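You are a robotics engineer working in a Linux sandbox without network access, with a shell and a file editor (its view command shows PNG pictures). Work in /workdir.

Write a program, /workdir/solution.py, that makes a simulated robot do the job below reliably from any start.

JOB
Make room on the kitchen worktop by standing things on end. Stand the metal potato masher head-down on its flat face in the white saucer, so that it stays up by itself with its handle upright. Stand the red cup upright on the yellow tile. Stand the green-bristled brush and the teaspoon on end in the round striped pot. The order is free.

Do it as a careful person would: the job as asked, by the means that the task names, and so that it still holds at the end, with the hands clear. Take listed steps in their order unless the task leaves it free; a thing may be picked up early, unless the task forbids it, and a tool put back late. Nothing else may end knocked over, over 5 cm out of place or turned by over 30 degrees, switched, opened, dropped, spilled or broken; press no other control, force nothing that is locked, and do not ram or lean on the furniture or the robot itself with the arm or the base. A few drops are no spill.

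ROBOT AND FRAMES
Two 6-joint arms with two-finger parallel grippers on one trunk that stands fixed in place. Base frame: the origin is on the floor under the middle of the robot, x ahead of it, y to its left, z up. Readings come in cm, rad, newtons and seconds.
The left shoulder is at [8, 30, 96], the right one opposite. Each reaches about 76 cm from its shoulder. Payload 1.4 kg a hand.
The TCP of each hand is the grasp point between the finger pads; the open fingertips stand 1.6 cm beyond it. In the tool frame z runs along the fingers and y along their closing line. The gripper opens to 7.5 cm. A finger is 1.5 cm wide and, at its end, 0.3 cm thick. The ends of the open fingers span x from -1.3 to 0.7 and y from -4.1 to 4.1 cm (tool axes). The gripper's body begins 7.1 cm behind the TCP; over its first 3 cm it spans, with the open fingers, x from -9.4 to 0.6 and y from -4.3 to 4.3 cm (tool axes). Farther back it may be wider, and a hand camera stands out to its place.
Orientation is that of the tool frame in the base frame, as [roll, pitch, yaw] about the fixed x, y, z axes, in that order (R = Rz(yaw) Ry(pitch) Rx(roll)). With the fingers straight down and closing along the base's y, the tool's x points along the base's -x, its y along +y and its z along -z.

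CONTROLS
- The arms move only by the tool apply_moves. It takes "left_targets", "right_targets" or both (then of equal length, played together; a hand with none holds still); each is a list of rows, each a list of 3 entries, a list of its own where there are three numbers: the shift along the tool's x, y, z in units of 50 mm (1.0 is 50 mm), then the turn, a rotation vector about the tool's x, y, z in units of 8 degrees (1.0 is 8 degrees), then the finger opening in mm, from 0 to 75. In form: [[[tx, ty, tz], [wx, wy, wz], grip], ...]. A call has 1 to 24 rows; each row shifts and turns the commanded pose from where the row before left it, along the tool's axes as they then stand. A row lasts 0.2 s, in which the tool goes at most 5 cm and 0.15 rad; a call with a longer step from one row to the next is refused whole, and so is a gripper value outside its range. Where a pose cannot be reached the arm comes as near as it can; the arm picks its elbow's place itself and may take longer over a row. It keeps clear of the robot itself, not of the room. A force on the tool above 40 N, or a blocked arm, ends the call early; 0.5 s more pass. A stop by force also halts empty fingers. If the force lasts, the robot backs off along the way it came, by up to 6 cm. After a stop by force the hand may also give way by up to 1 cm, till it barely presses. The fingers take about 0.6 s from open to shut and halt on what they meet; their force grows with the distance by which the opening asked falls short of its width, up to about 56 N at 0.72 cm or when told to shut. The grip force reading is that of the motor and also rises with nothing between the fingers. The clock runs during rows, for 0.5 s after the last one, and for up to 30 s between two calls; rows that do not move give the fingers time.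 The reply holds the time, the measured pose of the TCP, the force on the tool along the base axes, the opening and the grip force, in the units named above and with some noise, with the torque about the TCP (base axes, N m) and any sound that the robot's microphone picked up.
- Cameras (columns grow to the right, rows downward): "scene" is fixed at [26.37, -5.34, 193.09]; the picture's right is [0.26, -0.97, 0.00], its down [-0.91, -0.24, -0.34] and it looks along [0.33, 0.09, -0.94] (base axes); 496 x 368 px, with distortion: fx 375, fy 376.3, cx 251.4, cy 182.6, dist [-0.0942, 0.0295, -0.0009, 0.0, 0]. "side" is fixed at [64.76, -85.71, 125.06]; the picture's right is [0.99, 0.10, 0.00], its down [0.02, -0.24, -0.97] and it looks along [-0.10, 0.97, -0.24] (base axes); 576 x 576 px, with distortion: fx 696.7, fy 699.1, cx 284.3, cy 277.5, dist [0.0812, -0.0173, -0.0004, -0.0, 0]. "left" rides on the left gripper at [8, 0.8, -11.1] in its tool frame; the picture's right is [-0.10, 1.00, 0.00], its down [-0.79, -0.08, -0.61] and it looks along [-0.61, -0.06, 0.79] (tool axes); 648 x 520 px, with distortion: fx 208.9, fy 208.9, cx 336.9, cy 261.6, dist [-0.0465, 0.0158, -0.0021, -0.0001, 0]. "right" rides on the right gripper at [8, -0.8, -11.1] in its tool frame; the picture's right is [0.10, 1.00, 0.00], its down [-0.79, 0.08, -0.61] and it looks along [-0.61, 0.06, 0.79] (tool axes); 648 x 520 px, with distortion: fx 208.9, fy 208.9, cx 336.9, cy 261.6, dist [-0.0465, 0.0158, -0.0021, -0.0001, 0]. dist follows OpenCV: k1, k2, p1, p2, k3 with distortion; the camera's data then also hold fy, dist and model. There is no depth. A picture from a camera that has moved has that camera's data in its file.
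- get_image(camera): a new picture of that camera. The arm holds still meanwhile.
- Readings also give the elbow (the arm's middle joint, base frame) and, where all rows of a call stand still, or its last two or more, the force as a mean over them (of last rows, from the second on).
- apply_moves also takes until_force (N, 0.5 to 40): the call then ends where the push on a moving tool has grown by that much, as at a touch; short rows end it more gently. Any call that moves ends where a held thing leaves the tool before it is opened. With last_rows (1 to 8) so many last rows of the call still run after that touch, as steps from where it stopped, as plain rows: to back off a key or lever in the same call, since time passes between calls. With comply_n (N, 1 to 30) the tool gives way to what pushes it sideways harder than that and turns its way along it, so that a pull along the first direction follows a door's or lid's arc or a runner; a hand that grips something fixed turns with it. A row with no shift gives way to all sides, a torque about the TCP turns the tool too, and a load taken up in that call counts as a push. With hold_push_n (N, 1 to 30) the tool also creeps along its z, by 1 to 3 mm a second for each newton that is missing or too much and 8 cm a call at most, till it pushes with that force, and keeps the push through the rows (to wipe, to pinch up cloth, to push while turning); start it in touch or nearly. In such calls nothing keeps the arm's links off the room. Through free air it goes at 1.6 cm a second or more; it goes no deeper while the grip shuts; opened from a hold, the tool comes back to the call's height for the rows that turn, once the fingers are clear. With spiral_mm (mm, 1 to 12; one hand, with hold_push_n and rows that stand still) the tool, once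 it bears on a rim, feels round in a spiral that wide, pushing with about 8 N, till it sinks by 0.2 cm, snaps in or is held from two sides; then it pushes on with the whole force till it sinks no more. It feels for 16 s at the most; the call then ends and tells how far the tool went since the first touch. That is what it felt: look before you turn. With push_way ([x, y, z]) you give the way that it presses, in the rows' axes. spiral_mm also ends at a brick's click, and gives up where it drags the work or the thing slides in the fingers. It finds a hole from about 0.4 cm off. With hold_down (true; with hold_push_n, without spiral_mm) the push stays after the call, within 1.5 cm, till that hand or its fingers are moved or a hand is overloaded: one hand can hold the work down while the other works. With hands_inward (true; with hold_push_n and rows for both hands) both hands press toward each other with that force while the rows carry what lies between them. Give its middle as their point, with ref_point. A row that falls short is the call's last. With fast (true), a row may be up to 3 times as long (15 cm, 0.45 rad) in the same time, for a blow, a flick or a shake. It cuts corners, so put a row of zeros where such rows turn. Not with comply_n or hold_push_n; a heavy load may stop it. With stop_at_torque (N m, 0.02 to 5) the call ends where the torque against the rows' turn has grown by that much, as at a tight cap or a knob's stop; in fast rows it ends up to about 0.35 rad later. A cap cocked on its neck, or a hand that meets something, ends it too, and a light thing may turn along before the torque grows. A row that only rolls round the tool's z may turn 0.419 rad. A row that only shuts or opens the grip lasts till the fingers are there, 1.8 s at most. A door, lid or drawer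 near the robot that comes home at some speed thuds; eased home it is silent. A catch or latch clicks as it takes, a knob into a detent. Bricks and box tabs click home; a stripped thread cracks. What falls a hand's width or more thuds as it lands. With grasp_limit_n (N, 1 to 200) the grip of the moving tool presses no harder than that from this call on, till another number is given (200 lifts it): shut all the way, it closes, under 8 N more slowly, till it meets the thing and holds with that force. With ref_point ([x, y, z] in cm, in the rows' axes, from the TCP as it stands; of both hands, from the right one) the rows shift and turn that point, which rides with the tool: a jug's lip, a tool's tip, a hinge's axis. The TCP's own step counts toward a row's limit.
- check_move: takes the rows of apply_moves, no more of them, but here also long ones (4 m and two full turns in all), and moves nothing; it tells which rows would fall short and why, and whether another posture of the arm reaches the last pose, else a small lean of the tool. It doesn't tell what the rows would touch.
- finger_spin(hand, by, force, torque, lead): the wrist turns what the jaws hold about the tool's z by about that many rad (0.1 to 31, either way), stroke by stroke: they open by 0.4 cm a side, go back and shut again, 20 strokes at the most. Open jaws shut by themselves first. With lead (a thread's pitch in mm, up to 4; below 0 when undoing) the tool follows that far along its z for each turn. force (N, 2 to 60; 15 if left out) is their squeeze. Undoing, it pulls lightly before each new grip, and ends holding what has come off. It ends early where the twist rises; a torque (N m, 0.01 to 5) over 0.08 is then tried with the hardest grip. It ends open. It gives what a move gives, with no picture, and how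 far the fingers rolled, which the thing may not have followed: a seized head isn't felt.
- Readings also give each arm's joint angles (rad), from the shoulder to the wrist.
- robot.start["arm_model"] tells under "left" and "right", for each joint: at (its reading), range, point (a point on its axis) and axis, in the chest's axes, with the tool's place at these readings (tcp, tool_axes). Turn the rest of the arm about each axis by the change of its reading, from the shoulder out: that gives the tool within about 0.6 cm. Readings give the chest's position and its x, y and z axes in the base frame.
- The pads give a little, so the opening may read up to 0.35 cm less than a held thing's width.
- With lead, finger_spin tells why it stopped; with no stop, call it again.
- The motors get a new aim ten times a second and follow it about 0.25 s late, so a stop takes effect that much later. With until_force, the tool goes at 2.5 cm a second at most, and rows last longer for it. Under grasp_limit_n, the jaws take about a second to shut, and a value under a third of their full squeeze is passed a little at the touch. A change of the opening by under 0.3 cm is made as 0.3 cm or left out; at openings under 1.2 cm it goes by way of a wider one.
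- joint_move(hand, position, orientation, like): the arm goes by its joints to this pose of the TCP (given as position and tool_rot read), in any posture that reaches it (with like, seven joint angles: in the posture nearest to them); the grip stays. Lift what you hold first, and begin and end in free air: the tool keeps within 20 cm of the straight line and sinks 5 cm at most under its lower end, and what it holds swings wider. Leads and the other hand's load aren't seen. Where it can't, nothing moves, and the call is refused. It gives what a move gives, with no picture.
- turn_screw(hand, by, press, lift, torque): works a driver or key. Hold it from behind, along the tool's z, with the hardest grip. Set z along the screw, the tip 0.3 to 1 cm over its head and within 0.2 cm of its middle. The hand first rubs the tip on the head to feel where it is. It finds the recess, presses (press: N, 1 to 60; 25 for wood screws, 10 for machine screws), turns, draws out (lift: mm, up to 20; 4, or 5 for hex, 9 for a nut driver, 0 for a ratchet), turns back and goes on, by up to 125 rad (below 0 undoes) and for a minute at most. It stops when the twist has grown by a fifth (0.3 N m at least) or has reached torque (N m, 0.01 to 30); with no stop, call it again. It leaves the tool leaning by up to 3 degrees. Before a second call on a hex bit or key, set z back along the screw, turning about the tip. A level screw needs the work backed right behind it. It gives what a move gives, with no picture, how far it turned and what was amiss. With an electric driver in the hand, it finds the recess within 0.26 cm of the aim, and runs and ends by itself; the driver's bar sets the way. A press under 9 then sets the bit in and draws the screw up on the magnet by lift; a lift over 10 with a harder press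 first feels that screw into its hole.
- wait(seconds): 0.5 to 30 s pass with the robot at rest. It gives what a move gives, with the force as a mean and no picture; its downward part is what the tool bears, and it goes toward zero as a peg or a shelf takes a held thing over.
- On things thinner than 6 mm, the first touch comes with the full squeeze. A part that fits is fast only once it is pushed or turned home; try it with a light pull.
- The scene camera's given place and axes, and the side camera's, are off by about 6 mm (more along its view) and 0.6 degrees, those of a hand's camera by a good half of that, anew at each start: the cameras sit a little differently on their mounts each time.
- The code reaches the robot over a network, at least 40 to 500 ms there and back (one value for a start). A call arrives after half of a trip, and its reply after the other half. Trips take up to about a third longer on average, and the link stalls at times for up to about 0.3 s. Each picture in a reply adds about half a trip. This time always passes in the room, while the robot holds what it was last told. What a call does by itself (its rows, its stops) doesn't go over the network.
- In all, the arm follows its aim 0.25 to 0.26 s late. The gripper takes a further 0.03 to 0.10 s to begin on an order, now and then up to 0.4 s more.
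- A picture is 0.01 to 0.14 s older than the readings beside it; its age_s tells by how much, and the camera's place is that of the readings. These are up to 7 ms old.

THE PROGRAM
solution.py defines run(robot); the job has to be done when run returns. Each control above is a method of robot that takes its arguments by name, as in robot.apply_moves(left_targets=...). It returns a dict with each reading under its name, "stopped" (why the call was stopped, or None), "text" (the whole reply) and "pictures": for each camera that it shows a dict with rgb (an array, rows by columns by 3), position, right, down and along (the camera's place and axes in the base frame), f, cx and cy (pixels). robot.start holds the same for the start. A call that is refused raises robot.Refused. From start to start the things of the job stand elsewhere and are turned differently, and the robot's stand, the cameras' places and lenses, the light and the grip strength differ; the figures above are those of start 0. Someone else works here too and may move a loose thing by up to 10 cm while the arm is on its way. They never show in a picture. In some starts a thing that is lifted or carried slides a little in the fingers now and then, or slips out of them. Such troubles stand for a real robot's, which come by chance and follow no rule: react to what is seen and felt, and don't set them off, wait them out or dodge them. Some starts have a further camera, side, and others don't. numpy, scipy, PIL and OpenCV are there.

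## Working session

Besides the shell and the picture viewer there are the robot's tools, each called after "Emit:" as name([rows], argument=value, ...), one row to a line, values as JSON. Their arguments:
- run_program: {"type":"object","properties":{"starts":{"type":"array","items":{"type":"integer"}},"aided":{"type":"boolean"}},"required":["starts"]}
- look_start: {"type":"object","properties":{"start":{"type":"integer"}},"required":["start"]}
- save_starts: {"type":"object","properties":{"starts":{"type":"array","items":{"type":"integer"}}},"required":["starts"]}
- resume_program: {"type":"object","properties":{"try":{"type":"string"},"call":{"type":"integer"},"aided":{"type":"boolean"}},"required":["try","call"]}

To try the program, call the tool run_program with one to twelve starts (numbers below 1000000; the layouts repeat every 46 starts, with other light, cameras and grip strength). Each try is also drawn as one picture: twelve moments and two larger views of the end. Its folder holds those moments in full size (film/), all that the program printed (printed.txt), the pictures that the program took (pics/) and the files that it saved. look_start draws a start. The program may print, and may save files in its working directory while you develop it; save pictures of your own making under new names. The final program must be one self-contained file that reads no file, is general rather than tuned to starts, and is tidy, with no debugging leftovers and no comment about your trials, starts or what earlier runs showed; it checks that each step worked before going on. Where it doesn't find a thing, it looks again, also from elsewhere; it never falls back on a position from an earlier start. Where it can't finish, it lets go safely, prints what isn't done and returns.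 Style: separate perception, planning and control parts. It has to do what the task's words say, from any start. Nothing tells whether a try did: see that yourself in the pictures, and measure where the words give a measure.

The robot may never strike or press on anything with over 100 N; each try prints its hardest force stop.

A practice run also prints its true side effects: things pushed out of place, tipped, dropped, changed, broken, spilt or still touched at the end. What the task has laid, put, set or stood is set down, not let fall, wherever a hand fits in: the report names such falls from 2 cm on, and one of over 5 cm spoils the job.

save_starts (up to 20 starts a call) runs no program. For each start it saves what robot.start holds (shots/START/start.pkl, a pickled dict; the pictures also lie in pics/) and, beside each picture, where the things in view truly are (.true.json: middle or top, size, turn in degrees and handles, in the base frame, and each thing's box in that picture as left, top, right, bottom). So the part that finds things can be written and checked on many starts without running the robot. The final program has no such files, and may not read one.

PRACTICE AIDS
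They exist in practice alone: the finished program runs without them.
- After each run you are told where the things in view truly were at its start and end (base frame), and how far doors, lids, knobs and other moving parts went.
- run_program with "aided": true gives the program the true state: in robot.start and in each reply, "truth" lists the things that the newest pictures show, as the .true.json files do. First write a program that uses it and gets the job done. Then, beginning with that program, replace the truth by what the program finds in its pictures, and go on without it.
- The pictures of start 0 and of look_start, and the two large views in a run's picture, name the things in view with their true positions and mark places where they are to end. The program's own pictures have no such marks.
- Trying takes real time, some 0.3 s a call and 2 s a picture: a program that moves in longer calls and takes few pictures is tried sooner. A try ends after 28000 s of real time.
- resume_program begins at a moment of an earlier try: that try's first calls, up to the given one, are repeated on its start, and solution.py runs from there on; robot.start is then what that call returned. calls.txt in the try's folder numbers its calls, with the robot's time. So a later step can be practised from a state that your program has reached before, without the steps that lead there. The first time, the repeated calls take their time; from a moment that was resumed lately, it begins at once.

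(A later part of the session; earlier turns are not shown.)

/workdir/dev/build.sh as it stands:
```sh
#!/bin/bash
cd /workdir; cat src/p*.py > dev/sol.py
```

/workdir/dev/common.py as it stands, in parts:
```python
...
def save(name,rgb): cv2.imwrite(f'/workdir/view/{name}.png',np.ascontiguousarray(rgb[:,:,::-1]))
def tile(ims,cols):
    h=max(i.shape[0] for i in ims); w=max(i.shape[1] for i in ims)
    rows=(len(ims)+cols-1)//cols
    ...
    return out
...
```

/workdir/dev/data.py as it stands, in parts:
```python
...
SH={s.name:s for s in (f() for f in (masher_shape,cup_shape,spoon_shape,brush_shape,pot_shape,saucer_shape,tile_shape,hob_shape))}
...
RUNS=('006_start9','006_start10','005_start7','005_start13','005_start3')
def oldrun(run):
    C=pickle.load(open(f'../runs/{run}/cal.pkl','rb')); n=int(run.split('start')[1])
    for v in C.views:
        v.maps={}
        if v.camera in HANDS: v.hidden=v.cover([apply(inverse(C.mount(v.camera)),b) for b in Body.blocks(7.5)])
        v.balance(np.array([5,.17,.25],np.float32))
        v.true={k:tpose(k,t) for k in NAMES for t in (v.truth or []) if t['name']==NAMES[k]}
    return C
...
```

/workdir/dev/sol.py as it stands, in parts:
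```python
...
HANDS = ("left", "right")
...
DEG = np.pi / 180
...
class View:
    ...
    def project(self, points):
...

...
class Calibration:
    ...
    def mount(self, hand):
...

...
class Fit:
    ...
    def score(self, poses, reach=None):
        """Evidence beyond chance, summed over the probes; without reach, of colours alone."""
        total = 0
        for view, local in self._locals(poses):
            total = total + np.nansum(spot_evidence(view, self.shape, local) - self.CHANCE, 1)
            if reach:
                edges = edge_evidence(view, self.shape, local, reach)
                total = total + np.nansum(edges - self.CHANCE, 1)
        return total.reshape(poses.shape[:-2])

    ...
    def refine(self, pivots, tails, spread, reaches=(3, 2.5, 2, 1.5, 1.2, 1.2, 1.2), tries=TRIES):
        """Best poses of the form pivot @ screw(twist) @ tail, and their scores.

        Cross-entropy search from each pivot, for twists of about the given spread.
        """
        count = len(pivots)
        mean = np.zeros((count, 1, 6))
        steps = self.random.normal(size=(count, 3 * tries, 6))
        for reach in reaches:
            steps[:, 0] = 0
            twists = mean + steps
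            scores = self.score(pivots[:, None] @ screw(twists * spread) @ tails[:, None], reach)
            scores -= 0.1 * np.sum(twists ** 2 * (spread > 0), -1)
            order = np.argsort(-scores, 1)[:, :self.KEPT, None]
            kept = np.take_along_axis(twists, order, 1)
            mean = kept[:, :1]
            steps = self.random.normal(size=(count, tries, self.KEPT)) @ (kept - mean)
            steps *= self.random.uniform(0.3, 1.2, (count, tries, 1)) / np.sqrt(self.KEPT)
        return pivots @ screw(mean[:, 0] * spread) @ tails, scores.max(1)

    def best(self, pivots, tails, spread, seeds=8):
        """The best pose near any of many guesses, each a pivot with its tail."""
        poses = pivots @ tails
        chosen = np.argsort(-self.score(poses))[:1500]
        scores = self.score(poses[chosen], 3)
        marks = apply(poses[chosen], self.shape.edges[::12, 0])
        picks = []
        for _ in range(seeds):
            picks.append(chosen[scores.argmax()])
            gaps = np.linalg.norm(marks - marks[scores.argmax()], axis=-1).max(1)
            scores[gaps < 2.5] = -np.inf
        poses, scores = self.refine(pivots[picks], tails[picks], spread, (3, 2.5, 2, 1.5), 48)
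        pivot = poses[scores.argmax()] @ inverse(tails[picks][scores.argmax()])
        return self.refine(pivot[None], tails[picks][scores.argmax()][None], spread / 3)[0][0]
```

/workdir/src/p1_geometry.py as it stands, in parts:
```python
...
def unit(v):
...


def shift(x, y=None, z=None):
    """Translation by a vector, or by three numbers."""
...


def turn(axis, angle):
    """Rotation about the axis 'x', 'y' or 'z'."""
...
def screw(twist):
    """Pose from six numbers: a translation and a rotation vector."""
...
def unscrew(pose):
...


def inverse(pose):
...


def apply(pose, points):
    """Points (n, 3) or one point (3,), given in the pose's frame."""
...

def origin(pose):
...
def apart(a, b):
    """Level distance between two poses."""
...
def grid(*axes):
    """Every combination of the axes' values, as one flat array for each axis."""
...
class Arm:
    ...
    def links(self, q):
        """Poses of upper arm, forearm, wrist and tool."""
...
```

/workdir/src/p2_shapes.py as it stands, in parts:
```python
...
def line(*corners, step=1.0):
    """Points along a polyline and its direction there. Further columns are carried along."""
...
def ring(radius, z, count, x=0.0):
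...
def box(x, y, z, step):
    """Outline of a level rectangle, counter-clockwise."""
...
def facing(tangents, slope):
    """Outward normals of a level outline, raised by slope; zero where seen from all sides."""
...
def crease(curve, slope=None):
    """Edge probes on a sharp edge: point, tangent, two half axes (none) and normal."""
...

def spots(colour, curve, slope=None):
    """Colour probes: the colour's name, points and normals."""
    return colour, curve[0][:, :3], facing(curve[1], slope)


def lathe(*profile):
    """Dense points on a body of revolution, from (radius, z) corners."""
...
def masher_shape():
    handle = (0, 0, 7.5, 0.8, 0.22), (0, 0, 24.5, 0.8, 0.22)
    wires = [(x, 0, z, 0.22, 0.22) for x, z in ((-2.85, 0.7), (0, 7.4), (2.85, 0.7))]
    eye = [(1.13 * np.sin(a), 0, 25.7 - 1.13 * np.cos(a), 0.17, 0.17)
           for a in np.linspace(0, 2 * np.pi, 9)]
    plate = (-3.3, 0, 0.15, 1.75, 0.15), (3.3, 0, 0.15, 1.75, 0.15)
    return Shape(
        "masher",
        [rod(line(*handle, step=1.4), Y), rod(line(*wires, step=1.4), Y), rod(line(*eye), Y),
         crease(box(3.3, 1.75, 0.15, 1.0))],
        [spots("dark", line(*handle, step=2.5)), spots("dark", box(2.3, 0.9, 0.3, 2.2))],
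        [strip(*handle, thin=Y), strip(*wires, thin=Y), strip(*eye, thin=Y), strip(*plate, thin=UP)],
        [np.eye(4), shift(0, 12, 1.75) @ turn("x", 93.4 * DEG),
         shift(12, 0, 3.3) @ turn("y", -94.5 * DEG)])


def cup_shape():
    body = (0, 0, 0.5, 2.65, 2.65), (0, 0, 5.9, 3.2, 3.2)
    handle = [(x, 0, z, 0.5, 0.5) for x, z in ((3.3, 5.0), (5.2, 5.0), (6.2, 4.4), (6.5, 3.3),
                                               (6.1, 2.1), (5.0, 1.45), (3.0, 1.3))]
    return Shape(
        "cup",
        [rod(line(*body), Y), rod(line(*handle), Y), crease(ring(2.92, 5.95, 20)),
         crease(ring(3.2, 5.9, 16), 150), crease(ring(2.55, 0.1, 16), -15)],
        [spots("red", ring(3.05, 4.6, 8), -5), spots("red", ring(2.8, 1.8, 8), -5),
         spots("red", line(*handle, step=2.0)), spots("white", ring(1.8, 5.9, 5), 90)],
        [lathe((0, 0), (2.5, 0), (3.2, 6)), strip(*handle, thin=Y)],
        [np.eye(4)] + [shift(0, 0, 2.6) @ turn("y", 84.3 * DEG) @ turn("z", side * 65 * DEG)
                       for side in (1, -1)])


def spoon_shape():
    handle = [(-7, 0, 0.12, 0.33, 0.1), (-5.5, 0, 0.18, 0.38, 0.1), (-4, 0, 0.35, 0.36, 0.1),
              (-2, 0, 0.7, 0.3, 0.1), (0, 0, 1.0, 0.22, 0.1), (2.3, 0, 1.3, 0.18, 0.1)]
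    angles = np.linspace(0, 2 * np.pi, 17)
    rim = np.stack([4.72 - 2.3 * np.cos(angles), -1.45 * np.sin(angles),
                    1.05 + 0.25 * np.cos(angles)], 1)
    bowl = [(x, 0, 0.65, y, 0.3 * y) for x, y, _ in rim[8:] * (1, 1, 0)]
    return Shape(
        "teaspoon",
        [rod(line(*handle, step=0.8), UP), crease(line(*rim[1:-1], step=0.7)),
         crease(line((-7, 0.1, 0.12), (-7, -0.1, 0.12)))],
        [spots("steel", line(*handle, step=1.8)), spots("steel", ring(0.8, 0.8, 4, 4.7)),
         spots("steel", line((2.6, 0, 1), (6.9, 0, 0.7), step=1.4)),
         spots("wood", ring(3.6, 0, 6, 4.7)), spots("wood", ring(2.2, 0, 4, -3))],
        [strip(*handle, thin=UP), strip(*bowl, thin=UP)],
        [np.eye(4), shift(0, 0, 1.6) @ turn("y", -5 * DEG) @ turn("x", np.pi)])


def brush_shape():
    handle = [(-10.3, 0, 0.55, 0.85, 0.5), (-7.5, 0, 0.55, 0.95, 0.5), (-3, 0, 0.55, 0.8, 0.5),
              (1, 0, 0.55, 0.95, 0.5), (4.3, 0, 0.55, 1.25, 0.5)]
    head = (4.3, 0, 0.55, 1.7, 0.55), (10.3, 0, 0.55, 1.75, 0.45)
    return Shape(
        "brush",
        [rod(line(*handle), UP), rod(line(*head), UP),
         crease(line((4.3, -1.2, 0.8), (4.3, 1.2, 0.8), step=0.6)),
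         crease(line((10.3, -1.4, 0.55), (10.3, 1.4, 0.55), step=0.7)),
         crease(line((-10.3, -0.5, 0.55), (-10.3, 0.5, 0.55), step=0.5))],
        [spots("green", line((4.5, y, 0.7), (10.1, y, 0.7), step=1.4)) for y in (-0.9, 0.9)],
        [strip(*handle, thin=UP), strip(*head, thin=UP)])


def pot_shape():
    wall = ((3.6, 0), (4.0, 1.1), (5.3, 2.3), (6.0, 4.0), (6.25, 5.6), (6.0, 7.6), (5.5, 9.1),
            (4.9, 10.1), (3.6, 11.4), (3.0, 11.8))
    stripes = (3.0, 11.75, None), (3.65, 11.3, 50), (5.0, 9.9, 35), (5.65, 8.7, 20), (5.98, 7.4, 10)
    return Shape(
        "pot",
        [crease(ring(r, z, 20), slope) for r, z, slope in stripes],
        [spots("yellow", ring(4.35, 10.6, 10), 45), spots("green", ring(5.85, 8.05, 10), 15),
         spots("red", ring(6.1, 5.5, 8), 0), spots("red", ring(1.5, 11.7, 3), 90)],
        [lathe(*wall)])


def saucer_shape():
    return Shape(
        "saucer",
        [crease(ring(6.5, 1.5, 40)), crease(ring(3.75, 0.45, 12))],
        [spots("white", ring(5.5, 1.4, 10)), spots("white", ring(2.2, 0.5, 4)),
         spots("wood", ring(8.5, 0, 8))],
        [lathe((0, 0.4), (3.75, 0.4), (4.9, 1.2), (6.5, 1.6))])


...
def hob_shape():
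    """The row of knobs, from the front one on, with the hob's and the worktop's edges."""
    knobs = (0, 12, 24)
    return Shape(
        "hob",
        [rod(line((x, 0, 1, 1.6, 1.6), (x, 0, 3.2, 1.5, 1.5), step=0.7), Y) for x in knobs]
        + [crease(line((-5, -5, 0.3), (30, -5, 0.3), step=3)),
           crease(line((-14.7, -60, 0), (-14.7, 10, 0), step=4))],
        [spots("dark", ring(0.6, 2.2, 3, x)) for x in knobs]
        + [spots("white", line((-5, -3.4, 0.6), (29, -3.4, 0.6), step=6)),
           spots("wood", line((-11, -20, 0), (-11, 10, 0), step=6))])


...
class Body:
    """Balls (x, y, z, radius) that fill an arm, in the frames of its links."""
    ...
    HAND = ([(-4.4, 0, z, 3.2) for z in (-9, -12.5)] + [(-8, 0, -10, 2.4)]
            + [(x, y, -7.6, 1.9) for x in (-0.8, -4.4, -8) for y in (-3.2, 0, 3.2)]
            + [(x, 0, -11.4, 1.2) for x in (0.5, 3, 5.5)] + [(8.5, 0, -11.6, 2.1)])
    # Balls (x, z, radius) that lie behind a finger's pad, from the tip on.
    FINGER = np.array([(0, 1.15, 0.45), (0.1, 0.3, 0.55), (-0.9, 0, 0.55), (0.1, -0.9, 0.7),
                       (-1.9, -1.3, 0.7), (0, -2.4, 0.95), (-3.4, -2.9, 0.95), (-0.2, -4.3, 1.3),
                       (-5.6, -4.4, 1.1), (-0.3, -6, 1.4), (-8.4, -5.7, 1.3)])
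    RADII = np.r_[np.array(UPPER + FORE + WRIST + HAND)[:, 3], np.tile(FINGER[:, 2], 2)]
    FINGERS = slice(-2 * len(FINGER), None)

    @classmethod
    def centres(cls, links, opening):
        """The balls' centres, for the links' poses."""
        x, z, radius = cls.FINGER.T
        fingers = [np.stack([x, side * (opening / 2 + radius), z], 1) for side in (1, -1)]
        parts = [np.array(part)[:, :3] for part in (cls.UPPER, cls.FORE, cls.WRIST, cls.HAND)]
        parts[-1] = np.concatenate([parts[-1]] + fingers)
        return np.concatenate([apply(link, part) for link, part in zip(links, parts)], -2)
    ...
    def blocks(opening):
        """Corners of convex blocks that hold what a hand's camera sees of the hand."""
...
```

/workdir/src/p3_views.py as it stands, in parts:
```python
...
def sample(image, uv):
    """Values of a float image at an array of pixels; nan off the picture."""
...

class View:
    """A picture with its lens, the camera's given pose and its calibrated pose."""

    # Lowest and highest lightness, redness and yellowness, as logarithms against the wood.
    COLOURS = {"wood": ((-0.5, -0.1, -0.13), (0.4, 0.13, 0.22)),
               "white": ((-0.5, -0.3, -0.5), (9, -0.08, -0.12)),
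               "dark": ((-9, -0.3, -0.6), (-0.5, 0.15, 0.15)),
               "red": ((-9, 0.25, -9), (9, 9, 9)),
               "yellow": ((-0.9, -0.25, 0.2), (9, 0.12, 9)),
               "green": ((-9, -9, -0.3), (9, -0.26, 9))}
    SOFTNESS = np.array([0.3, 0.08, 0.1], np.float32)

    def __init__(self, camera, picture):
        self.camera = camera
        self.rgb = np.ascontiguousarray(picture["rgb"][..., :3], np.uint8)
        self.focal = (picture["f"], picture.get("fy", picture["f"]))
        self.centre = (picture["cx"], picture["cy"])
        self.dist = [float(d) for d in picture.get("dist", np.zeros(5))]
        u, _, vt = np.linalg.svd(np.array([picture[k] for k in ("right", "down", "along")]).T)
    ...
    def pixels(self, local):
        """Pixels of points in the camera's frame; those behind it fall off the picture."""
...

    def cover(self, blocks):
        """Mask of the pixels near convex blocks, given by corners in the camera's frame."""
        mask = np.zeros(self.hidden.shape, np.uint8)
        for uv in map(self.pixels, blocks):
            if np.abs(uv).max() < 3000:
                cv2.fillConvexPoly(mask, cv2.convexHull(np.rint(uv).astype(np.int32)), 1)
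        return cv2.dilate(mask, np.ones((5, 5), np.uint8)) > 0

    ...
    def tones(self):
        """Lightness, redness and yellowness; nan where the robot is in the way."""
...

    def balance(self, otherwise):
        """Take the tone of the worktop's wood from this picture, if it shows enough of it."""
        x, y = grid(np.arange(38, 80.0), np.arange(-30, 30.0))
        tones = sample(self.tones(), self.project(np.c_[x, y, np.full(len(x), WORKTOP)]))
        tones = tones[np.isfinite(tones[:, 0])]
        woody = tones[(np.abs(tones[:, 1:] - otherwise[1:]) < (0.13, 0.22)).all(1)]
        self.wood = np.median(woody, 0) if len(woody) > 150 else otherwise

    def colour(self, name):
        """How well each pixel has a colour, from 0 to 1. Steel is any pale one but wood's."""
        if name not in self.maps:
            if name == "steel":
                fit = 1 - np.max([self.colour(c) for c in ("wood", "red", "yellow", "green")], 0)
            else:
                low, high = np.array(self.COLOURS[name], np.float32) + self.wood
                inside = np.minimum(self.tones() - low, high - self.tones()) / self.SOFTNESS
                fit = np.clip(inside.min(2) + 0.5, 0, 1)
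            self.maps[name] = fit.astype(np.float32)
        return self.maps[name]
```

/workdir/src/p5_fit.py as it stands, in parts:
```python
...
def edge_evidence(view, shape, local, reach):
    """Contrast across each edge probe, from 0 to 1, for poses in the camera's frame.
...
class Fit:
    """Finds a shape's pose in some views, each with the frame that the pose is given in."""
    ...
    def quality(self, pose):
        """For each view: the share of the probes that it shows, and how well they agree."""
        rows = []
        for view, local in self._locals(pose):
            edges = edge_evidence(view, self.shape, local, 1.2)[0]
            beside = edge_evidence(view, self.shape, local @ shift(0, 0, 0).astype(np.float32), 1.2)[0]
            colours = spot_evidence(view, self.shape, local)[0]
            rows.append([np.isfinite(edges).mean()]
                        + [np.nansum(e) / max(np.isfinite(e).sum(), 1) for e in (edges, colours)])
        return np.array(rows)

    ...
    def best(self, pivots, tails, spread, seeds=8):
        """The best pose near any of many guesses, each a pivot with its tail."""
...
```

View /workdir/view/z.png

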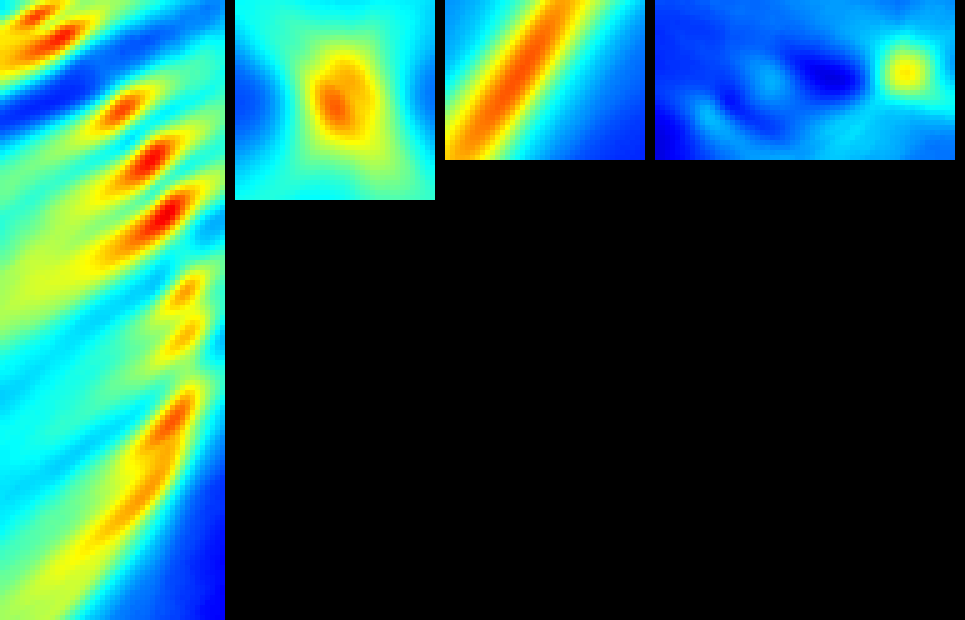

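```bash
cd /workdir && python - <<'E'
p='/workdir/src/p2_shapes.py'; s=open(p).read()
s=s.replace("""    wall = ((3.6, 0), (4.0, 1.1), (5.3, 2.3), (6.0, 4.0), (6.25, 5.6), (6.0, 7.6), (5.5, 9.1),
            (4.9, 10.1), (3.6, 11.4), (3.0, 11.8))
    stripes = (3.0, 11.75, None), (3.65, 11.3, 50), (5.0, 9.9, 35), (5.65, 8.7, 20), (5.98, 7.4, 10)
""","""    wall = ((3.6, 0), (4.0, 1.1), (5.3, 2.4), (6.0, 4.0), (6.3, 5.8), (5.9, 8.1), (5.5, 9.2),
            (4.9, 10.1), (3.7, 11.5), (3.3, 11.9), (2.9, 11.7))
    stripes = ((3.2, 11.95, None), (3.7, 11.55, 50), (4.9, 10.1, 35), (5.5, 9.15, 25),
               (5.8, 8.1, 15), (5.9, 3.9, -15))
""").replace('ring(r, z, 20), slope','ring(r, z, 16), slope').replace('ring(4.35, 10.6, 10), 45), spots("green", ring(5.85, 8.05, 10), 15)','ring(4.3, 10.85, 10), 45), spots("green", ring(5.68, 8.6, 10), 15)')
s=s.replace("body = (0, 0, 0.5, 2.65, 2.65), (0, 0, 5.9, 3.2, 3.2)","body = (0, 0, 0.5, 2.78, 2.78), (0, 0, 5.9, 3.25, 3.25)").replace("ring(2.92, 5.95, 20)","ring(2.97, 5.92, 20)").replace("crease(ring(3.2, 5.9, 16), 150), crease(ring(2.55, 0.1, 16), -15)","crease(ring(3.22, 5.95, 16), 150), crease(ring(2.68, 0.2, 16), -15)").replace("lathe((0, 0), (2.5, 0), (3.2, 6))","lathe((0, 0), (2.65, 0), (3.2, 6))").replace("ring(3.05, 4.6, 8)","ring(3.1, 4.6, 8)").replace("ring(2.8, 1.8, 8)","ring(2.85, 1.8, 8)")
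s=s.replace("crease(ring(6.5, 1.5, 40)), crease(ring(3.75, 0.45, 12))","crease(ring(6.5, 1.2, 40)), crease(ring(3.8, 0.5, 8))").replace("ring(5.5, 1.4, 10)","ring(5.5, 1.2, 10)")
open(p,'w').write(s)
p='/workdir/src/p3_views.py'; s=open(p).read()
s=s.replace('"white": ((-0.5, -0.3, -0.5), (9, -0.08, -0.12))','"white": ((-0.6, -0.3, -0.5), (9, -0.05, -0.07))').replace('(9, -0.26, 9)','(9, -0.23, 9)').replace('(0.4, 0.13, 0.22)),','(0.4, 0.13, 0.22)),').replace('"wood": ((-0.5, -0.1, -0.13)','"wood": ((-0.5, -0.08, -0.1)').replace('np.array([0.3, 0.08, 0.1], np.float32)','np.array([0.3, 0.06, 0.08], np.float32)')
open(p,'w').write(s)
p='/workdir/src/p5_fit.py'; s=open(p).read()
s=s.replace("""            beside = edge_evidence(view, self.shape, local @ shift(0, 0, 0).astype(np.float32), 1.2)[0]
""","")
open(p,'w').write(s)
E
cat > dev/m9.py <<'E'
from data import *
rng=np.random.default_rng(0)
for run in RUNS:
  C=oldrun(run)
  vs=[C.views[0]]+[v for v in C.views[1:] if v.camera in HANDS and (v.k<30 or '006' in run) and origin(v.pose)[0]<50][:10]
  for k,S in SH.items():
    tr=[v.true[k] for v in vs if k in v.true]; T=tr[-1]; t=time.time()
    n=30000; x,y,a=rng.uniform([28,-45,-np.pi],[85,48,np.pi],(n,3)).T
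    if k in('hob','pot','saucer'): a=a*0
    piv=shift(x,y,91)@turn('z',a); tails=np.tile(np.eye(4),(n,1,1)); sp=np.array([.8,.8,0,0,0,{'hob':1,'pot':0,'saucer':0,'masher':25,'cup':20}.get(k,8)*DEG])
    F=Fit(S,vs); P=F.best(piv,tails,sp); t=time.time()-t
    far=np.linalg.norm(origin(piv)-origin(T),axis=1)>12; P2=F.best(piv[far],tails[far],sp)
    q=lambda P:(lambda Q:(Q[:,1:]*Q[:,:1]).sum(0)/Q[:,0].sum())(F.quality(P))
    e=unscrew(inverse(T)@P); print(run[-7:],k[:6].ljust(6),e[:2],round(e[5]/DEG,1),'q',q(P),'false',q(P2),round(t,1),'moved' if apart(tr[0],T)>.3 else '')
E
cd dev; bash build.sh; export OMP_NUM_THREADS=1 OPENBLAS_NUM_THREADS=1; time python m9.py
```

```text
_start9 masher [ 0.16 -0.11] -0.4 q [0.66 0.81] false [0.32 0.34] 2.6 
_start9 cup    [-16.51  -0.38] 73.7 q [0.54 0.61] false [0.54 0.61] 3.7 
_start9 teaspo [  7.83 -46.2 ] 12.8 q [0.62 0.56] false [0.62 0.56] 3.5 
_start9 brush  [-0.13 -0.22] 0.7 q [0.5  0.85] false [0.45 0.21] 1.5 
_start9 pot    [ 0.18 -0.15] 0.0 q [0.75 0.83] false [0.46 0.27] 2.8 
_start9 saucer [ 0.13 -0.08] 0.0 q [0.55 0.84] false [0.27 0.65] 1.6 
_start9 tile   [0.05 0.12] -1.1 q [0.67 0.89] false [0.48 0.51] 1.6 
_start9 hob    [ 0.32 -0.09] -0.2 q [0.67 0.91] false [0.55 0.89] 1.9 
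start10 masher [0.11 0.18] 0.1 q [0.63 0.84] false [0.36 0.51] 2.2 
start10 cup    [0.04 0.35] -6.6 q [0.61 0.72] false [0.52 0.6 ] 3.1 
start10 teaspo [-16.48 -40.78] -11.1 q [0.61 0.55] false [0.54 0.52] 3.7 
start10 brush  [ 0.23 -0.21] 0.6 q [0.55 0.95] false [0.5 0.3] 1.4 
start10 pot    [0.05 0.17] 0.0 q [0.74 0.75] false [0.45 0.25] 2.9 
start10 saucer [0.02 0.22] 0.0 q [0.54 0.86] false [0.34 0.67] 2.0 
start10 tile   [-0.12  0.12] -90.6 q [0.68 0.9 ] false [0.41 0.25] 1.9 
start10 hob    [0.21 0.08] -0.1 q [0.66 0.9 ] false [0.53 0.76] 2.3 
_start7 masher [0.07 0.08] 0.7 q [0.65 0.81] false [0.37 0.59] 2.3 
_start7 cup    [-0.12 -0.17] 2.0 q [0.57 0.62] false [0.48 0.64] 3.3 
_start7 teaspo [-46.69 -21.19] 50.8 q [0.54 0.56] false [0.55 0.56] 2.8 
_start7 brush  [-0.02 -0.25] 0.5 q [0.46 0.35] false [0.55 0.31] 1.4 
_start7 pot    [0.   0.11] 0.0 q [0.75 0.85] false [0.54 0.06] 2.8 
_start7 saucer [-0.04  0.15] 0.0 q [0.59 0.82] false [0.39 0.5 ] 1.6 
_start7 tile   [-0.01  0.11] -0.1 q [0.73 0.87] false [0.41 0.28] 1.5 
_start7 hob    [0.13 0.04] 0.0 q [0.66 0.94] false [0.47 0.79] 1.9 
start13 masher [-0.12 -0.02] 1.4 q [0.61 0.9 ] false [0.3  0.75] 2.3 
start13 cup    [13.23 16.93] -173.9 q [0.48 0.67] false [0.49 0.68] 3.2 
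start13 teaspo [-23.43  37.99] 86.3 q [0.51 0.55] false [0.5  0.54] 2.7 
start13 brush  [ 0.37 -0.15] 2.5 q [0.45 0.54] false [0.43 0.54] 1.7 
start13 pot    [-0.14  0.06] 0.0 q [0.75 0.86] false [0.45 0.22] 2.8 
start13 saucer [-0.34  0.09] 0.0 q [0.5  0.66] false [0.38 0.51] 2.0 
start13 tile   [-0.37 -0.2 ] -179.4 q [0.69 0.77] false [0.35 0.33] 1.7 
start13 hob    [-0.15 -0.21] 0.2 q [0.63 0.86] false [0.5 0.8] 1.9 
_start3 masher [-0.09  0.03] 0.9 q [0.66 0.84] false [0.34 0.63] 2.2 
_start3 cup    [0.18 0.08] 131.5 q [0.56 0.59] false [0.5  0.65] 4.3 
_start3 teaspo [ 0.27 -0.07] 0.0 q [0.5  0.68] false [0.55 0.52] 3.3 
_start3 brush  [ 0.03 -0.06] 0.2 q [0.54 0.81] false [0.42 0.73] 1.3 
_start3 pot    [-0.11 -0.04] 0.0 q [0.78 0.9 ] false [0.49 0.08] 3.0 
_start3 saucer [-0.29  0.01] 0.0 q [0.55 0.7 ] false [0.41 0.5 ] 1.8 
_start3 tile   [ 0.02 -0.19] -90.9 q [0.66 0.87] false [0.44 0.29] 1.5 
_start3 hob    [ 0.01 -0.09] 0.1 q [0.66 0.89] false [0.51 0.78] 1.9 
real	3m1.006s
user	2m59.355s
sys	0m7.934s
```

```bash
cd /workdir && cat > src/p5_fit.py <<'E'


# ======================================================================
# Perception: fitting shapes to pictures
# ======================================================================

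class Sight:
    """The evidence that one view gives for poses of a shape.

    The poses are given in a frame; screens are balls that hide what lies behind them.
    """

    def __init__(self, view, shape, frame=np.eye(4), screens=(), lying=True):
        self.view, self.shape = view, shape
        self.frame = inverse(view.pose) @ frame
        self.screens = [(apply(inverse(view.pose), centre).astype(np.float32), radius)
                        for centre, radius in screens]
        self.spots = [group for group in shape.spots if lying or group[0] not in ("wood", "steel")]

    def _open(self, points):
        """Whether the screens leave points in the camera's frame in sight."""
        free = True
        length = np.einsum("...i,...i", points, points)
        for centre, radius in self.screens:
            ahead = points @ centre
            share = np.clip(ahead / length, 0, 1)
            free = free & (centre @ centre - share * (2 * ahead - share * length) > radius ** 2)
        return free

    def edges(self, poses, reach):
        """For each edge probe, by how much the contrast across it exceeds that along it.

        Pixels as far as reach to either side are compared. Unseen probes give nan.
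        """
        local = (self.frame @ poses).astype(np.float32)
        points, tangents, wide, thick, normals = self.shape.edges.transpose(1, 0, 2)
        rays = points - origin(inverse(local))[:, None]
        out = np.cross(tangents, rays)
        distance = np.sqrt(np.einsum("...i,...i", out, out)) + 1e-6
        extent = np.hypot(*(np.einsum("nmi,mi->nm", out, axis) for axis in (wide, thick))) / distance
        extent /= np.sqrt(np.maximum(1 - (extent / distance) ** 2, 0.2))
        least = (local[:, 2, :3] @ points.T + local[:, 2, 3:]) * (reach / self.view.focal[0])
        extent = np.where(extent > 0, np.maximum(extent, least), 0)
        outline = points + out * (extent / distance)[..., None]
        seen = apply(local, outline)
        uv = self.view.pixels(seen)
        along = reach * unit(self.view.pixels(apply(local, outline + 0.2 * tangents)) - uv)
        contrasts = []
        for step in (along[..., ::-1] * np.float32([1, -1]), along):
            change = sample(self.view.tones(), uv + step) - sample(self.view.tones(), uv - step)
            contrasts.append(1 / (1 + 4 * np.sqrt(change ** 2 @ np.float32([1, 4, 3]))))
        front = np.einsum("nmi,mi->nm", rays, normals) <= 0
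        return np.where(front & self._open(seen), contrasts[1] - contrasts[0], np.nan)

    def colours(self, poses):
        """How many colour probes are seen, and how well all the colours agree, from 0 to 1."""
        local = (self.frame @ poses).astype(np.float32)
        camera = origin(inverse(local))
        count, groups, agreement = (np.zeros(len(poses)) for _ in range(3))
        for colour, points, normals in self.spots:
            seen = apply(local, points)
            fit = sample(self.view.colour(colour), self.view.pixels(seen))
            valid = (camera @ normals.T >= np.sum(points * normals, 1)) & self._open(seen)
            valid &= np.isfinite(fit)
            number = valid.sum(1)
            mean = np.where(valid, fit, 0).sum(1) / np.maximum(number, 1)
            agreement += np.log(0.05 + 0.95 * mean) * (number > 0)
            groups += number > 0
            count += number
        return count * (groups / max(len(self.spots), 1)), np.exp(agreement / np.maximum(groups, 1))


class Fit:
    """Searches for the pose with which a shape best explains some sights."""

    CHANCE_COLOUR, CHANCE_EDGE, KEPT = 0.4, 0.1, 12

    def __init__(self, sights):
        self.sights = sights
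        self.random = np.random.default_rng(0)

    def score(self, poses, reach=None):
        """Evidence beyond chance, summed over the probes; without reach, of colours alone."""
        flat = poses.reshape(-1, 4, 4)
        total = np.zeros(len(flat))
        for sight in self.sights:
            count, agreement = sight.colours(flat)
            total += count * (agreement - self.CHANCE_COLOUR)
            if reach:
                total += np.nansum(sight.edges(flat, reach) - self.CHANCE_EDGE, 1)
        return total.reshape(poses.shape[:-2])

    def quality(self, pose):
        """How many whole outlines the sights add up to, and how well edges and colours agree."""
        edges = np.array([sight.edges(pose[None], 1.2)[0] for sight in self.sights])
        count, agreement = np.array([sight.colours(pose[None]) for sight in self.sights])[..., 0].T
        seen = np.isfinite(edges).sum()
        return (seen / edges.shape[1], np.nansum(edges) / max(seen, 1),
                count @ agreement / count.sum() if count.any() else 1.0)

    def refine(self, pivots, tails, spread, reaches=(3, 2.5, 2, 1.5, 1.2, 1.2, 1.2), tries=96):
        """Best poses of the form pivot @ screw(twist) @ tail, and their scores.

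        A cross-entropy search from each pivot, for twists of about the given spread.
        """
        count = len(pivots)
        best = np.zeros((count, 1, 6))
        steps = self.random.normal(size=(count, 3 * tries, 6))
        for reach in reaches:
            steps[:, 0] = 0
            twists = best + steps
            scores = self.score(pivots[:, None] @ screw(twists * spread) @ tails[:, None], reach)
            scores -= 0.1 * np.sum(twists ** 2 * (spread > 0), -1)
            kept = np.take_along_axis(twists, np.argsort(-scores, 1)[:, :self.KEPT, None], 1)
            best = kept[:, :1]
            steps = self.random.normal(size=(count, tries, self.KEPT)) @ (kept - best)
            steps *= self.random.uniform(0.3, 1.2, (count, tries, 1)) / np.sqrt(self.KEPT)
        return pivots @ screw(best[:, 0] * spread) @ tails, scores.max(1)

    def search(self, pivots, tails, spread, seeds=8):
        """The best pose near any of many guesses, each a pivot with its tail."""
        poses = pivots @ tails
        chosen = np.argsort(-self.score(poses))[:1500]
        scores = self.score(poses[chosen], 3)
        marks = apply(poses[chosen], self.sights[0].shape.edges[::12, 0])
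        picks = []
        for _ in range(seeds):
            picks.append(chosen[scores.argmax()])
            scores[np.linalg.norm(marks - marks[scores.argmax()], axis=-1).max(1) < 2.5] = -np.inf
        poses, scores = self.refine(pivots[picks], tails[picks], spread, (3, 2.5, 2, 1.5), 48)
        tail = tails[picks][scores.argmax(), None]
        return self.refine(poses[scores.argmax()] @ inverse(tail), tail, spread / 3)[0][0]


E
python - <<'E'
p='/workdir/src/p2_shapes.py'; s=open(p).read()
s=s.replace('''def spots(colour, curve, slope=None):
    """Colour probes: the colour's name, points and normals."""
    return colour, curve[0][:, :3], facing(curve[1], slope)
''','''def spots(colour, *curves, slope=None):
    """Colour probes: the colour's name, points and normals."""
    return (colour, np.concatenate([points[:, :3] for points, _ in curves]),
            facing(np.concatenate([tangents for _, tangents in curves]), slope))
''')
s=s.replace('[spots("dark", line(*handle, step=2.5)), spots("dark", box(2.3, 0.9, 0.3, 2.2))]','[spots("dark", line(*handle, step=2.5)), spots("dark", box(2.3, 0.9, 0.3, 2.2))]')
s=s.replace('''[spots("red", ring(3.1, 4.6, 8), -5), spots("red", ring(2.85, 1.8, 8), -5),
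         spots("red", line(*handle, step=2.0)), spots("white", ring(1.8, 5.9, 5), 90)]''','''[spots("red", ring(3.1, 4.6, 8), ring(2.85, 1.8, 8), slope=-5),
         spots("pale", ring(1.8, 5.9, 5), slope=90)]''')
s=s.replace('''[spots("steel", line(*handle, step=1.8)), spots("steel", ring(0.8, 0.8, 4, 4.7)),
         spots("steel", line((2.6, 0, 1), (6.9, 0, 0.7), step=1.4)),
         spots("wood", ring(3.6, 0, 6, 4.7)), spots("wood", ring(2.2, 0, 4, -3))]''','''[spots("steel", line(*handle, step=1.8), ring(0.8, 0.8, 4, 4.7),
               line((2.6, 0, 1), (6.9, 0, 0.7), step=1.4)),
         spots("wood", ring(3.6, 0, 6, 4.7), ring(2.2, 0, 4, -3))]''')
s=s.replace('[spots("green", line((4.5, y, 0.7), (10.1, y, 0.7), step=1.4)) for y in (-0.9, 0.9)]','[spots("green", *[line((4.5, y, 0.7), (10.1, y, 0.7), step=1.4) for y in (-0.9, 0.9)])]')
s=s.replace('''[spots("yellow", ring(4.3, 10.85, 10), 45), spots("green", ring(5.68, 8.6, 10), 15),
         spots("red", ring(6.1, 5.5, 8), 0), spots("red", ring(1.5, 11.7, 3), 90)]''','''[spots("yellow", ring(4.3, 10.85, 10), slope=45),
         spots("green", ring(5.68, 8.6, 10), slope=15), spots("red", ring(1.5, 11.7, 3), slope=90)]''')
s=s.replace('''[spots("white", ring(5.5, 1.2, 10)), spots("white", ring(2.2, 0.5, 4)),
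         spots("wood", ring(8.5, 0, 8))]''','''[spots("white", ring(5.5, 1.2, 10), ring(2.2, 0.5, 4)), spots("wood", ring(8.5, 0, 8))]''')
s=s.replace('''[spots("dark", ring(0.6, 2.2, 3, x)) for x in knobs]
        + [spots("white", line((-5, -3.4, 0.6), (29, -3.4, 0.6), step=6)),
           spots(''','''[spots("dark", *[ring(0.6, 2.2, 3, x) for x in knobs]),
         spots("white", line((-5, -3.4, 0.6), (29, -3.4, 0.6), step=6)),
         spots(''')
open(p,'w').write(s)
p='/workdir/src/p3_views.py'; s=open(p).read()
s=s.replace('''               "dark":''','''               "pale": ((-1.2, -0.3, -0.5), (9, 0.05, 0.05)),
               "dark":''')
open(p,'w').write(s)
E
cat > dev/m9.py <<'E'
from data import *
rng=np.random.default_rng(0)
for run in RUNS:
  C=oldrun(run)
  vs=[C.views[0]]+[v for v in C.views[1:] if v.camera in HANDS and (v.k<30 or '006' in run) and origin(v.pose)[0]<50][:10]
  pot=origin(C.views[0].true['pot'])+[0,0,5.8]
  for k in sys.argv[1:]:
    S=SH[k]
    tr=[v.true[k] for v in vs if k in v.true]; T=tr[-1]; t=time.time()
    n=30000; x,y,a=rng.uniform([28,-45,-np.pi],[85,48,np.pi],(n,3)).T
    if k in('hob','pot','saucer'): a=a*0
    piv=shift(x,y,91)@turn('z',a); tails=np.tile(np.eye(4),(n,1,1)); sp=np.array([.8,.8,0,0,0,{'hob':1,'pot':0,'saucer':0,'masher':25,'cup':20}.get(k,8)*DEG])
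    F=Fit([Sight(v,S,screens=[(pot,6.3)]*(k!='pot')) for v in vs]); P=F.search(piv,tails,sp); t=time.time()-t
    far=np.linalg.norm(origin(piv)-origin(T),axis=1)>12; P2=F.search(piv[far],tails[far],sp)
    q=lambda P:np.array(F.quality(P))
    e=unscrew(inverse(T)@P); print(run[-7:],k[:6].ljust(6),e[:2],round(e[5]/DEG,1),'q',q(P),'false',q(P2),round(t,1),'moved' if apart(tr[0],T)>.3 else '')
E
cd dev; bash build.sh; export OMP_NUM_THREADS=1 OPENBLAS_NUM_THREADS=1; (python m9.py cup teaspoon brush > a.txt & python m9.py masher saucer hob tile > b.txt; wait); sort -k2,2 -s a.txt b.txt
```

```text
_start9 brush  [-0.3  -0.21] 0.9 q [6.63 0.31 0.98] false [5.81 0.2  0.99] 1.4 
start10 brush  [ 0.23 -0.2 ] -0.0 q [6.37 0.34 0.99] false [5.63 0.18 0.99] 1.3 
_start7 brush  [ 0.04 -0.31] 0.4 q [5.15 0.29 0.91] false [4.31 0.29 0.05] 1.4 
start13 brush  [ 0.34 -0.34] 0.3 q [5.71 0.32 0.95] false [4.02 0.19 0.96] 1.3 
_start3 brush  [-0.   -0.04] 0.2 q [7.81 0.33 0.93] false [6.23 0.13 0.92] 1.3 
_start9 cup    [0.27 0.14] -2.7 q [4.06 0.34 0.86] false [0.78 0.21 0.47] 3.2 
start10 cup    [-0.02  0.16] -2.4 q [5.3  0.29 0.85] false [1.11 0.18 0.77] 3.1 
_start7 cup    [0.02 0.04] -0.6 q [5.11 0.36 0.91] false [1.68 0.18 0.68] 2.9 
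start13 cup    [ 0.07 -0.02] 0.4 q [6.64 0.33 0.81] false [1.61 0.19 0.76] 3.3 
_start3 cup    [0.05 0.05] -2.8 q [5.54 0.34 0.87] false [1.6  0.21 0.54] 2.8 
_start9 hob    [ 0.29 -0.1 ] -0.1 q [5.5  0.51 0.93] false [5.62 0.36 0.86] 1.9 
start10 hob    [0.38 0.01] -0.2 q [5.85 0.45 0.89] false [5.96 0.33 0.67] 2.6 
_start7 hob    [0.21 0.05] -0.1 q [7.21 0.49 0.95] false [6.02 0.29 0.79] 1.9 
start13 hob    [-0.1  -0.19] 0.1 q [7.17 0.44 0.91] false [6.71 0.3  0.8 ] 2.0 
_start3 hob    [-0.05 -0.14] 0.2 q [7.19 0.45 0.88] false [6.42 0.3  0.75] 1.8 
_start9 masher [ 0.14 -0.1 ] -0.6 q [5.73 0.36 0.88] false [4.37 0.1  0.52] 2.8 
start10 masher [0.09 0.17] -0.4 q [6.22 0.34 0.9 ] false [4.63 0.14 0.59] 2.6 
_start7 masher [0.05 0.03] -179.2 q [3.53 0.34 0.81] false [4.5  0.2  0.34] 2.5 
start13 masher [-0.11 -0.  ] 1.0 q [4.08 0.33 0.94] false [8.12 0.11 0.75] 2.5 
_start3 masher [-0.1   0.09] -179.8 q [4.03 0.37 0.82] false [3.1  0.12 0.42] 2.3 
_start9 saucer [ 0.13 -0.09] 0.0 q [8.38 0.41 0.83] false [4.25 0.08 0.68] 2.5 
start10 saucer [0.05 0.04] 0.0 q [8.5  0.4  0.84] false [6.21 0.12 0.55] 2.5 
_start7 saucer [0.04 0.06] 0.0 q [4.79 0.42 0.82] false [8.62 0.07 0.65] 2.6 
start13 saucer [-0.13 -0.09] 0.0 q [5.54 0.32 0.78] false [6.73 0.07 0.66] 2.4 
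_start3 saucer [ 0.22 -0.16] 0.0 q [5.29 0.32 0.82] false [7.62 0.08 0.61] 2.4 
_start9 teaspo [ 24.16 -34.39] -75.8 q [7.78 0.14 0.72] false [8.62 0.2  0.6 ] 2.7 
start10 teaspo [ -1.21 -43.89] 2.4 q [7.88 0.3  0.57] false [7.85 0.3  0.57] 2.8 
_start7 teaspo [-0.33 -0.14] -0.9 q [8.75 0.25 0.68] false [10.35  0.16  0.71] 3.0 
start13 teaspo [ 1.89 10.31] -34.3 q [6.95 0.24 0.7 ] false [8.62 0.23 0.6 ] 2.7 
_start3 teaspo [-14.9   -2.08] 111.6 q [8.95 0.24 0.59] false [8.72 0.25 0.59] 2.6 
_start9 tile   [-0.13  0.18] 179.5 q [6.43 0.48 0.98] false [2.6  0.15 0.3 ] 2.5 
start10 tile   [-0.14 -0.04] 89.9 q [7.21 0.47 0.97] false [2.83 0.12 0.3 ] 2.4 
_start7 tile   [ 0.22 -0.22] 179.6 q [6.95 0.5  0.95] false [2.83 0.17 0.17] 2.5 
start13 tile   [-0.23 -0.24] 90.5 q [4.93 0.54 0.99] false [5.19 0.16 0.28] 1.8 
_start3 tile   [ 0.01 -0.09] -90.9 q [6.12 0.48 0.91] false [3.14 0.08 0.52] 1.9 
```

```bash
cd /workdir && cat > dev/m10.py <<'E'
from data import *
ims=[]
for run in RUNS:
  C=oldrun(run)
  vs=[C.views[0]]+[v for v in C.views[1:] if v.camera in HANDS and (v.k<30 or '006' in run) and origin(v.pose)[0]<50][:10]
  T=[v.true['teaspoon'] for v in vs if 'teaspoon' in v.true][-1]
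  c,r=np.meshgrid(np.arange(70),np.arange(120)); P=apply(T,np.stack([(60-r)/6,(35-c)/6,c*0+.6],-1).reshape(-1,3)).reshape(120,70,3)
  row=[];row2=[]
  for v in vs[:9]:
      uv=v.project(P); row.append(cv2.remap(v.rgb,uv,None,cv2.INTER_CUBIC)); m=sample(v.colour('steel'),uv)
      row.append(np.where(np.isnan(m)[...,None],[0,0,120],np.nan_to_num(m)[...,None]*[255,255,255]).astype(np.uint8))
  ims.append(np.hstack(row))
  F=Fit([Sight(v,SH['teaspoon']) for v in vs]); print(np.array(F.quality(T)))
save('z',np.vstack(ims))
E
cd dev;export OMP_NUM_THREADS=1 OPENBLAS_NUM_THREADS=1; python m10.py
```

```text
[6.4  0.26 0.75]
[6.65 0.24 0.7 ]
[10.5   0.19  0.57]
[8.72 0.25 0.75]
[10.12  0.16  0.66]
```

View /workdir/view/z.png

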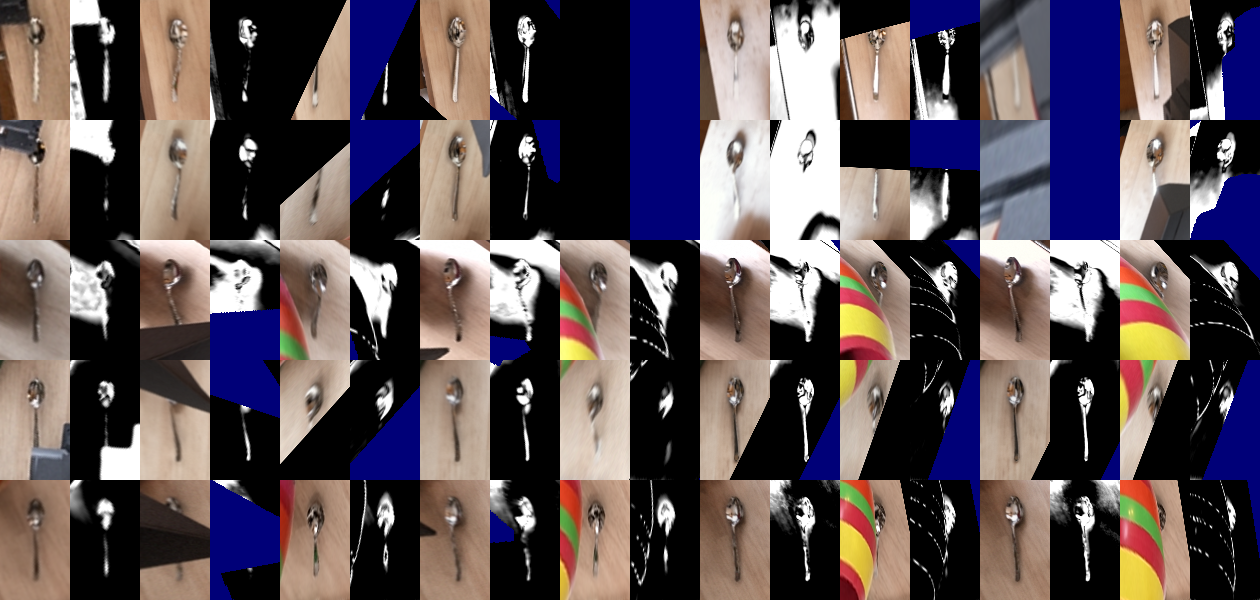

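```bash
cd /workdir && python - <<'E'
p='/workdir/src/p3_views.py'; s=open(p).read()
i=s.index('    def cover('); j=s.index('    def balance(')
s=s[:i]+'''    def hide_blocks(self, blocks):
        """Ignore convex blocks, given by their corners in the camera's frame."""
        mask = np.zeros(self.hidden.shape, np.uint8)
        for corners in blocks:
            cv2.fillConvexPoly(mask, cv2.convexHull(np.rint(self.pixels(corners)).astype(np.int32)), 1)
        self.hidden |= cv2.dilate(mask, np.ones((5, 5), np.uint8)) > 0

    def hide_balls(self, centres, radii):
        height, width = self.hidden.shape
        rows, columns = grid(np.arange(1.5, height, 4), np.arange(1.5, width, 4))
        plane = cv2.undistortPoints((np.c_[columns, rows][:, None] - self.centre) / self.focal,
                                    np.eye(3), np.array(self.dist))[:, 0]
        covered = overlaps(unit(np.c_[plane, np.ones(len(plane))]),
                           apply(inverse(self.pose), centres), radii)
        coarse = covered.reshape(len(np.unique(rows)), -1).astype(np.uint8)
        self.hidden |= cv2.resize(coarse, (width, height), interpolation=cv2.INTER_NEAREST) > 0

    def tones(self):
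        """Lightness, redness and yellowness; nan where the robot is in the way."""
        if "tones" not in self.maps:
            smooth = cv2.GaussianBlur(self.rgb.astype(np.float32), (0, 0), 0.7)
            mix = np.array([(1 / 3, 1, 0.5), (1 / 3, -1, 0.5), (1 / 3, 0, -1)], np.float32)
            tones = np.log(smooth + 20) @ mix
            detail = np.abs(tones - cv2.GaussianBlur(tones, (0, 0), 3))[..., 0]
            busy = np.clip(cv2.GaussianBlur(detail, (0, 0), 1.2) / 0.05 - 0.4, 0, 1)
            tones[self.hidden] = busy[self.hidden] = np.nan
            self.maps.update(tones=tones, busy=busy, calm=1 - busy)
        return self.maps["tones"]

'''+s[j:]
i=s.index('    def colour(')
s=s[:i]+'''    def colour(self, name):
        """How well each pixel has a colour, or is busy or calm, from 0 to 1."""
        tones = self.tones()
        if name not in self.maps:
            low, high = np.float32(self.COLOURS[name]) + self.wood
            inside = np.minimum(tones - low, high - tones) / self.SOFTNESS
            self.maps[name] = np.clip(inside.min(2) + 0.5, 0, 1)
        return self.maps[name]


'''
s=s.replace('''class View:''','''def overlaps(rays, centres, radii):
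    """Whether unit rays from the origin meet any of some balls."""
    least = np.sqrt(np.maximum(np.sum(centres ** 2, -1) - radii ** 2, 0))
    return (rays @ np.swapaxes(centres, -1, -2) > least[..., None, :]).any(-1)


class View:''')
open(p,'w').write(s)
p='/workdir/src/p2_shapes.py'; s=open(p).read()
s=s.replace('''[spots("steel", line(*handle, step=1.8), ring(0.8, 0.8, 4, 4.7),
               line((2.6, 0, 1), (6.9, 0, 0.7), step=1.4)),
         spots("wood", ring(3.6, 0, 6, 4.7), ring(2.2, 0, 4, -3))]''','''[spots("busy", line(*handle, step=1.8))]
        + [spots("busy", line((3.4, y, 1), (6.2, y, 0.8))) for y in (-0.9, 0.9)]
        + [spots("calm", line((-7, y, 0), (1, y, 0), (5, 2 * y, 0), (9.5, y / 2, 0), step=3.5))
           for y in (-1.8, 1.8)]''')
s=s.replace('''    FINGERS = slice(-2 * len(FINGER), None)
''','''    LINKS = slice(0, len(UPPER + FORE + WRIST))
    FINGERS = slice(-2 * len(FINGER), None)
''')
open(p,'w').write(s)
p='/workdir/src/p5_fit.py'; s=open(p).read()
s=s.replace('group[0] not in ("wood", "steel")','group[0] not in ("wood", "calm")')
open(p,'w').write(s)
p='/workdir/dev/data.py'; s=open(p).read()
s=s.replace("""        if v.camera in HANDS: v.hidden=v.cover([apply(inverse(C.mount(v.camera)),b) for b in Body.blocks(7.5)])
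""","""        v.hidden[:]=False
        if v.camera in HANDS:
            v.hide_blocks([apply(inverse(C.mount(v.camera)),b) for b in Body.blocks(7.5)])
            v.hide_balls(Body.centres(C.arms[v.camera].links(v.joints),7.5)[Body.LINKS],Body.RADII[Body.LINKS])
""")
open(p,'w').write(s)
E
cd dev; bash build.sh; export OMP_NUM_THREADS=1 OPENBLAS_NUM_THREADS=1; sed -i "s/'steel'/'busy'/" m10.py; python m10.py & python m9.py teaspoon; wait
```

```text
[6.4  0.26 0.94]
[6.65 0.24 0.9 ]
[10.5   0.19  0.8 ]
[8.72 0.25 0.9 ]
[10.12  0.16  0.83]
_start9 teaspo [  5.53 -45.28] 178.4 q [8.53 0.3  0.52] false [8.53 0.3  0.52] 2.2 
start10 teaspo [ 0.06 -0.06] -0.6 q [6.65 0.25 0.91] false [8.   0.19 0.71] 2.2 
_start7 teaspo [-32.4  -22.47] -29.2 q [9.85 0.23 0.61] false [9.2  0.22 0.65] 2.4 
start13 teaspo [-0.07 -0.07] -1.6 q [8.7  0.28 0.91] false [9.43 0.21 0.66] 2.1 
_start3 teaspo [ 0.17 -0.09] -0.4 q [8.38 0.26 0.94] false [9.03 0.21 0.73] 2.1 
```

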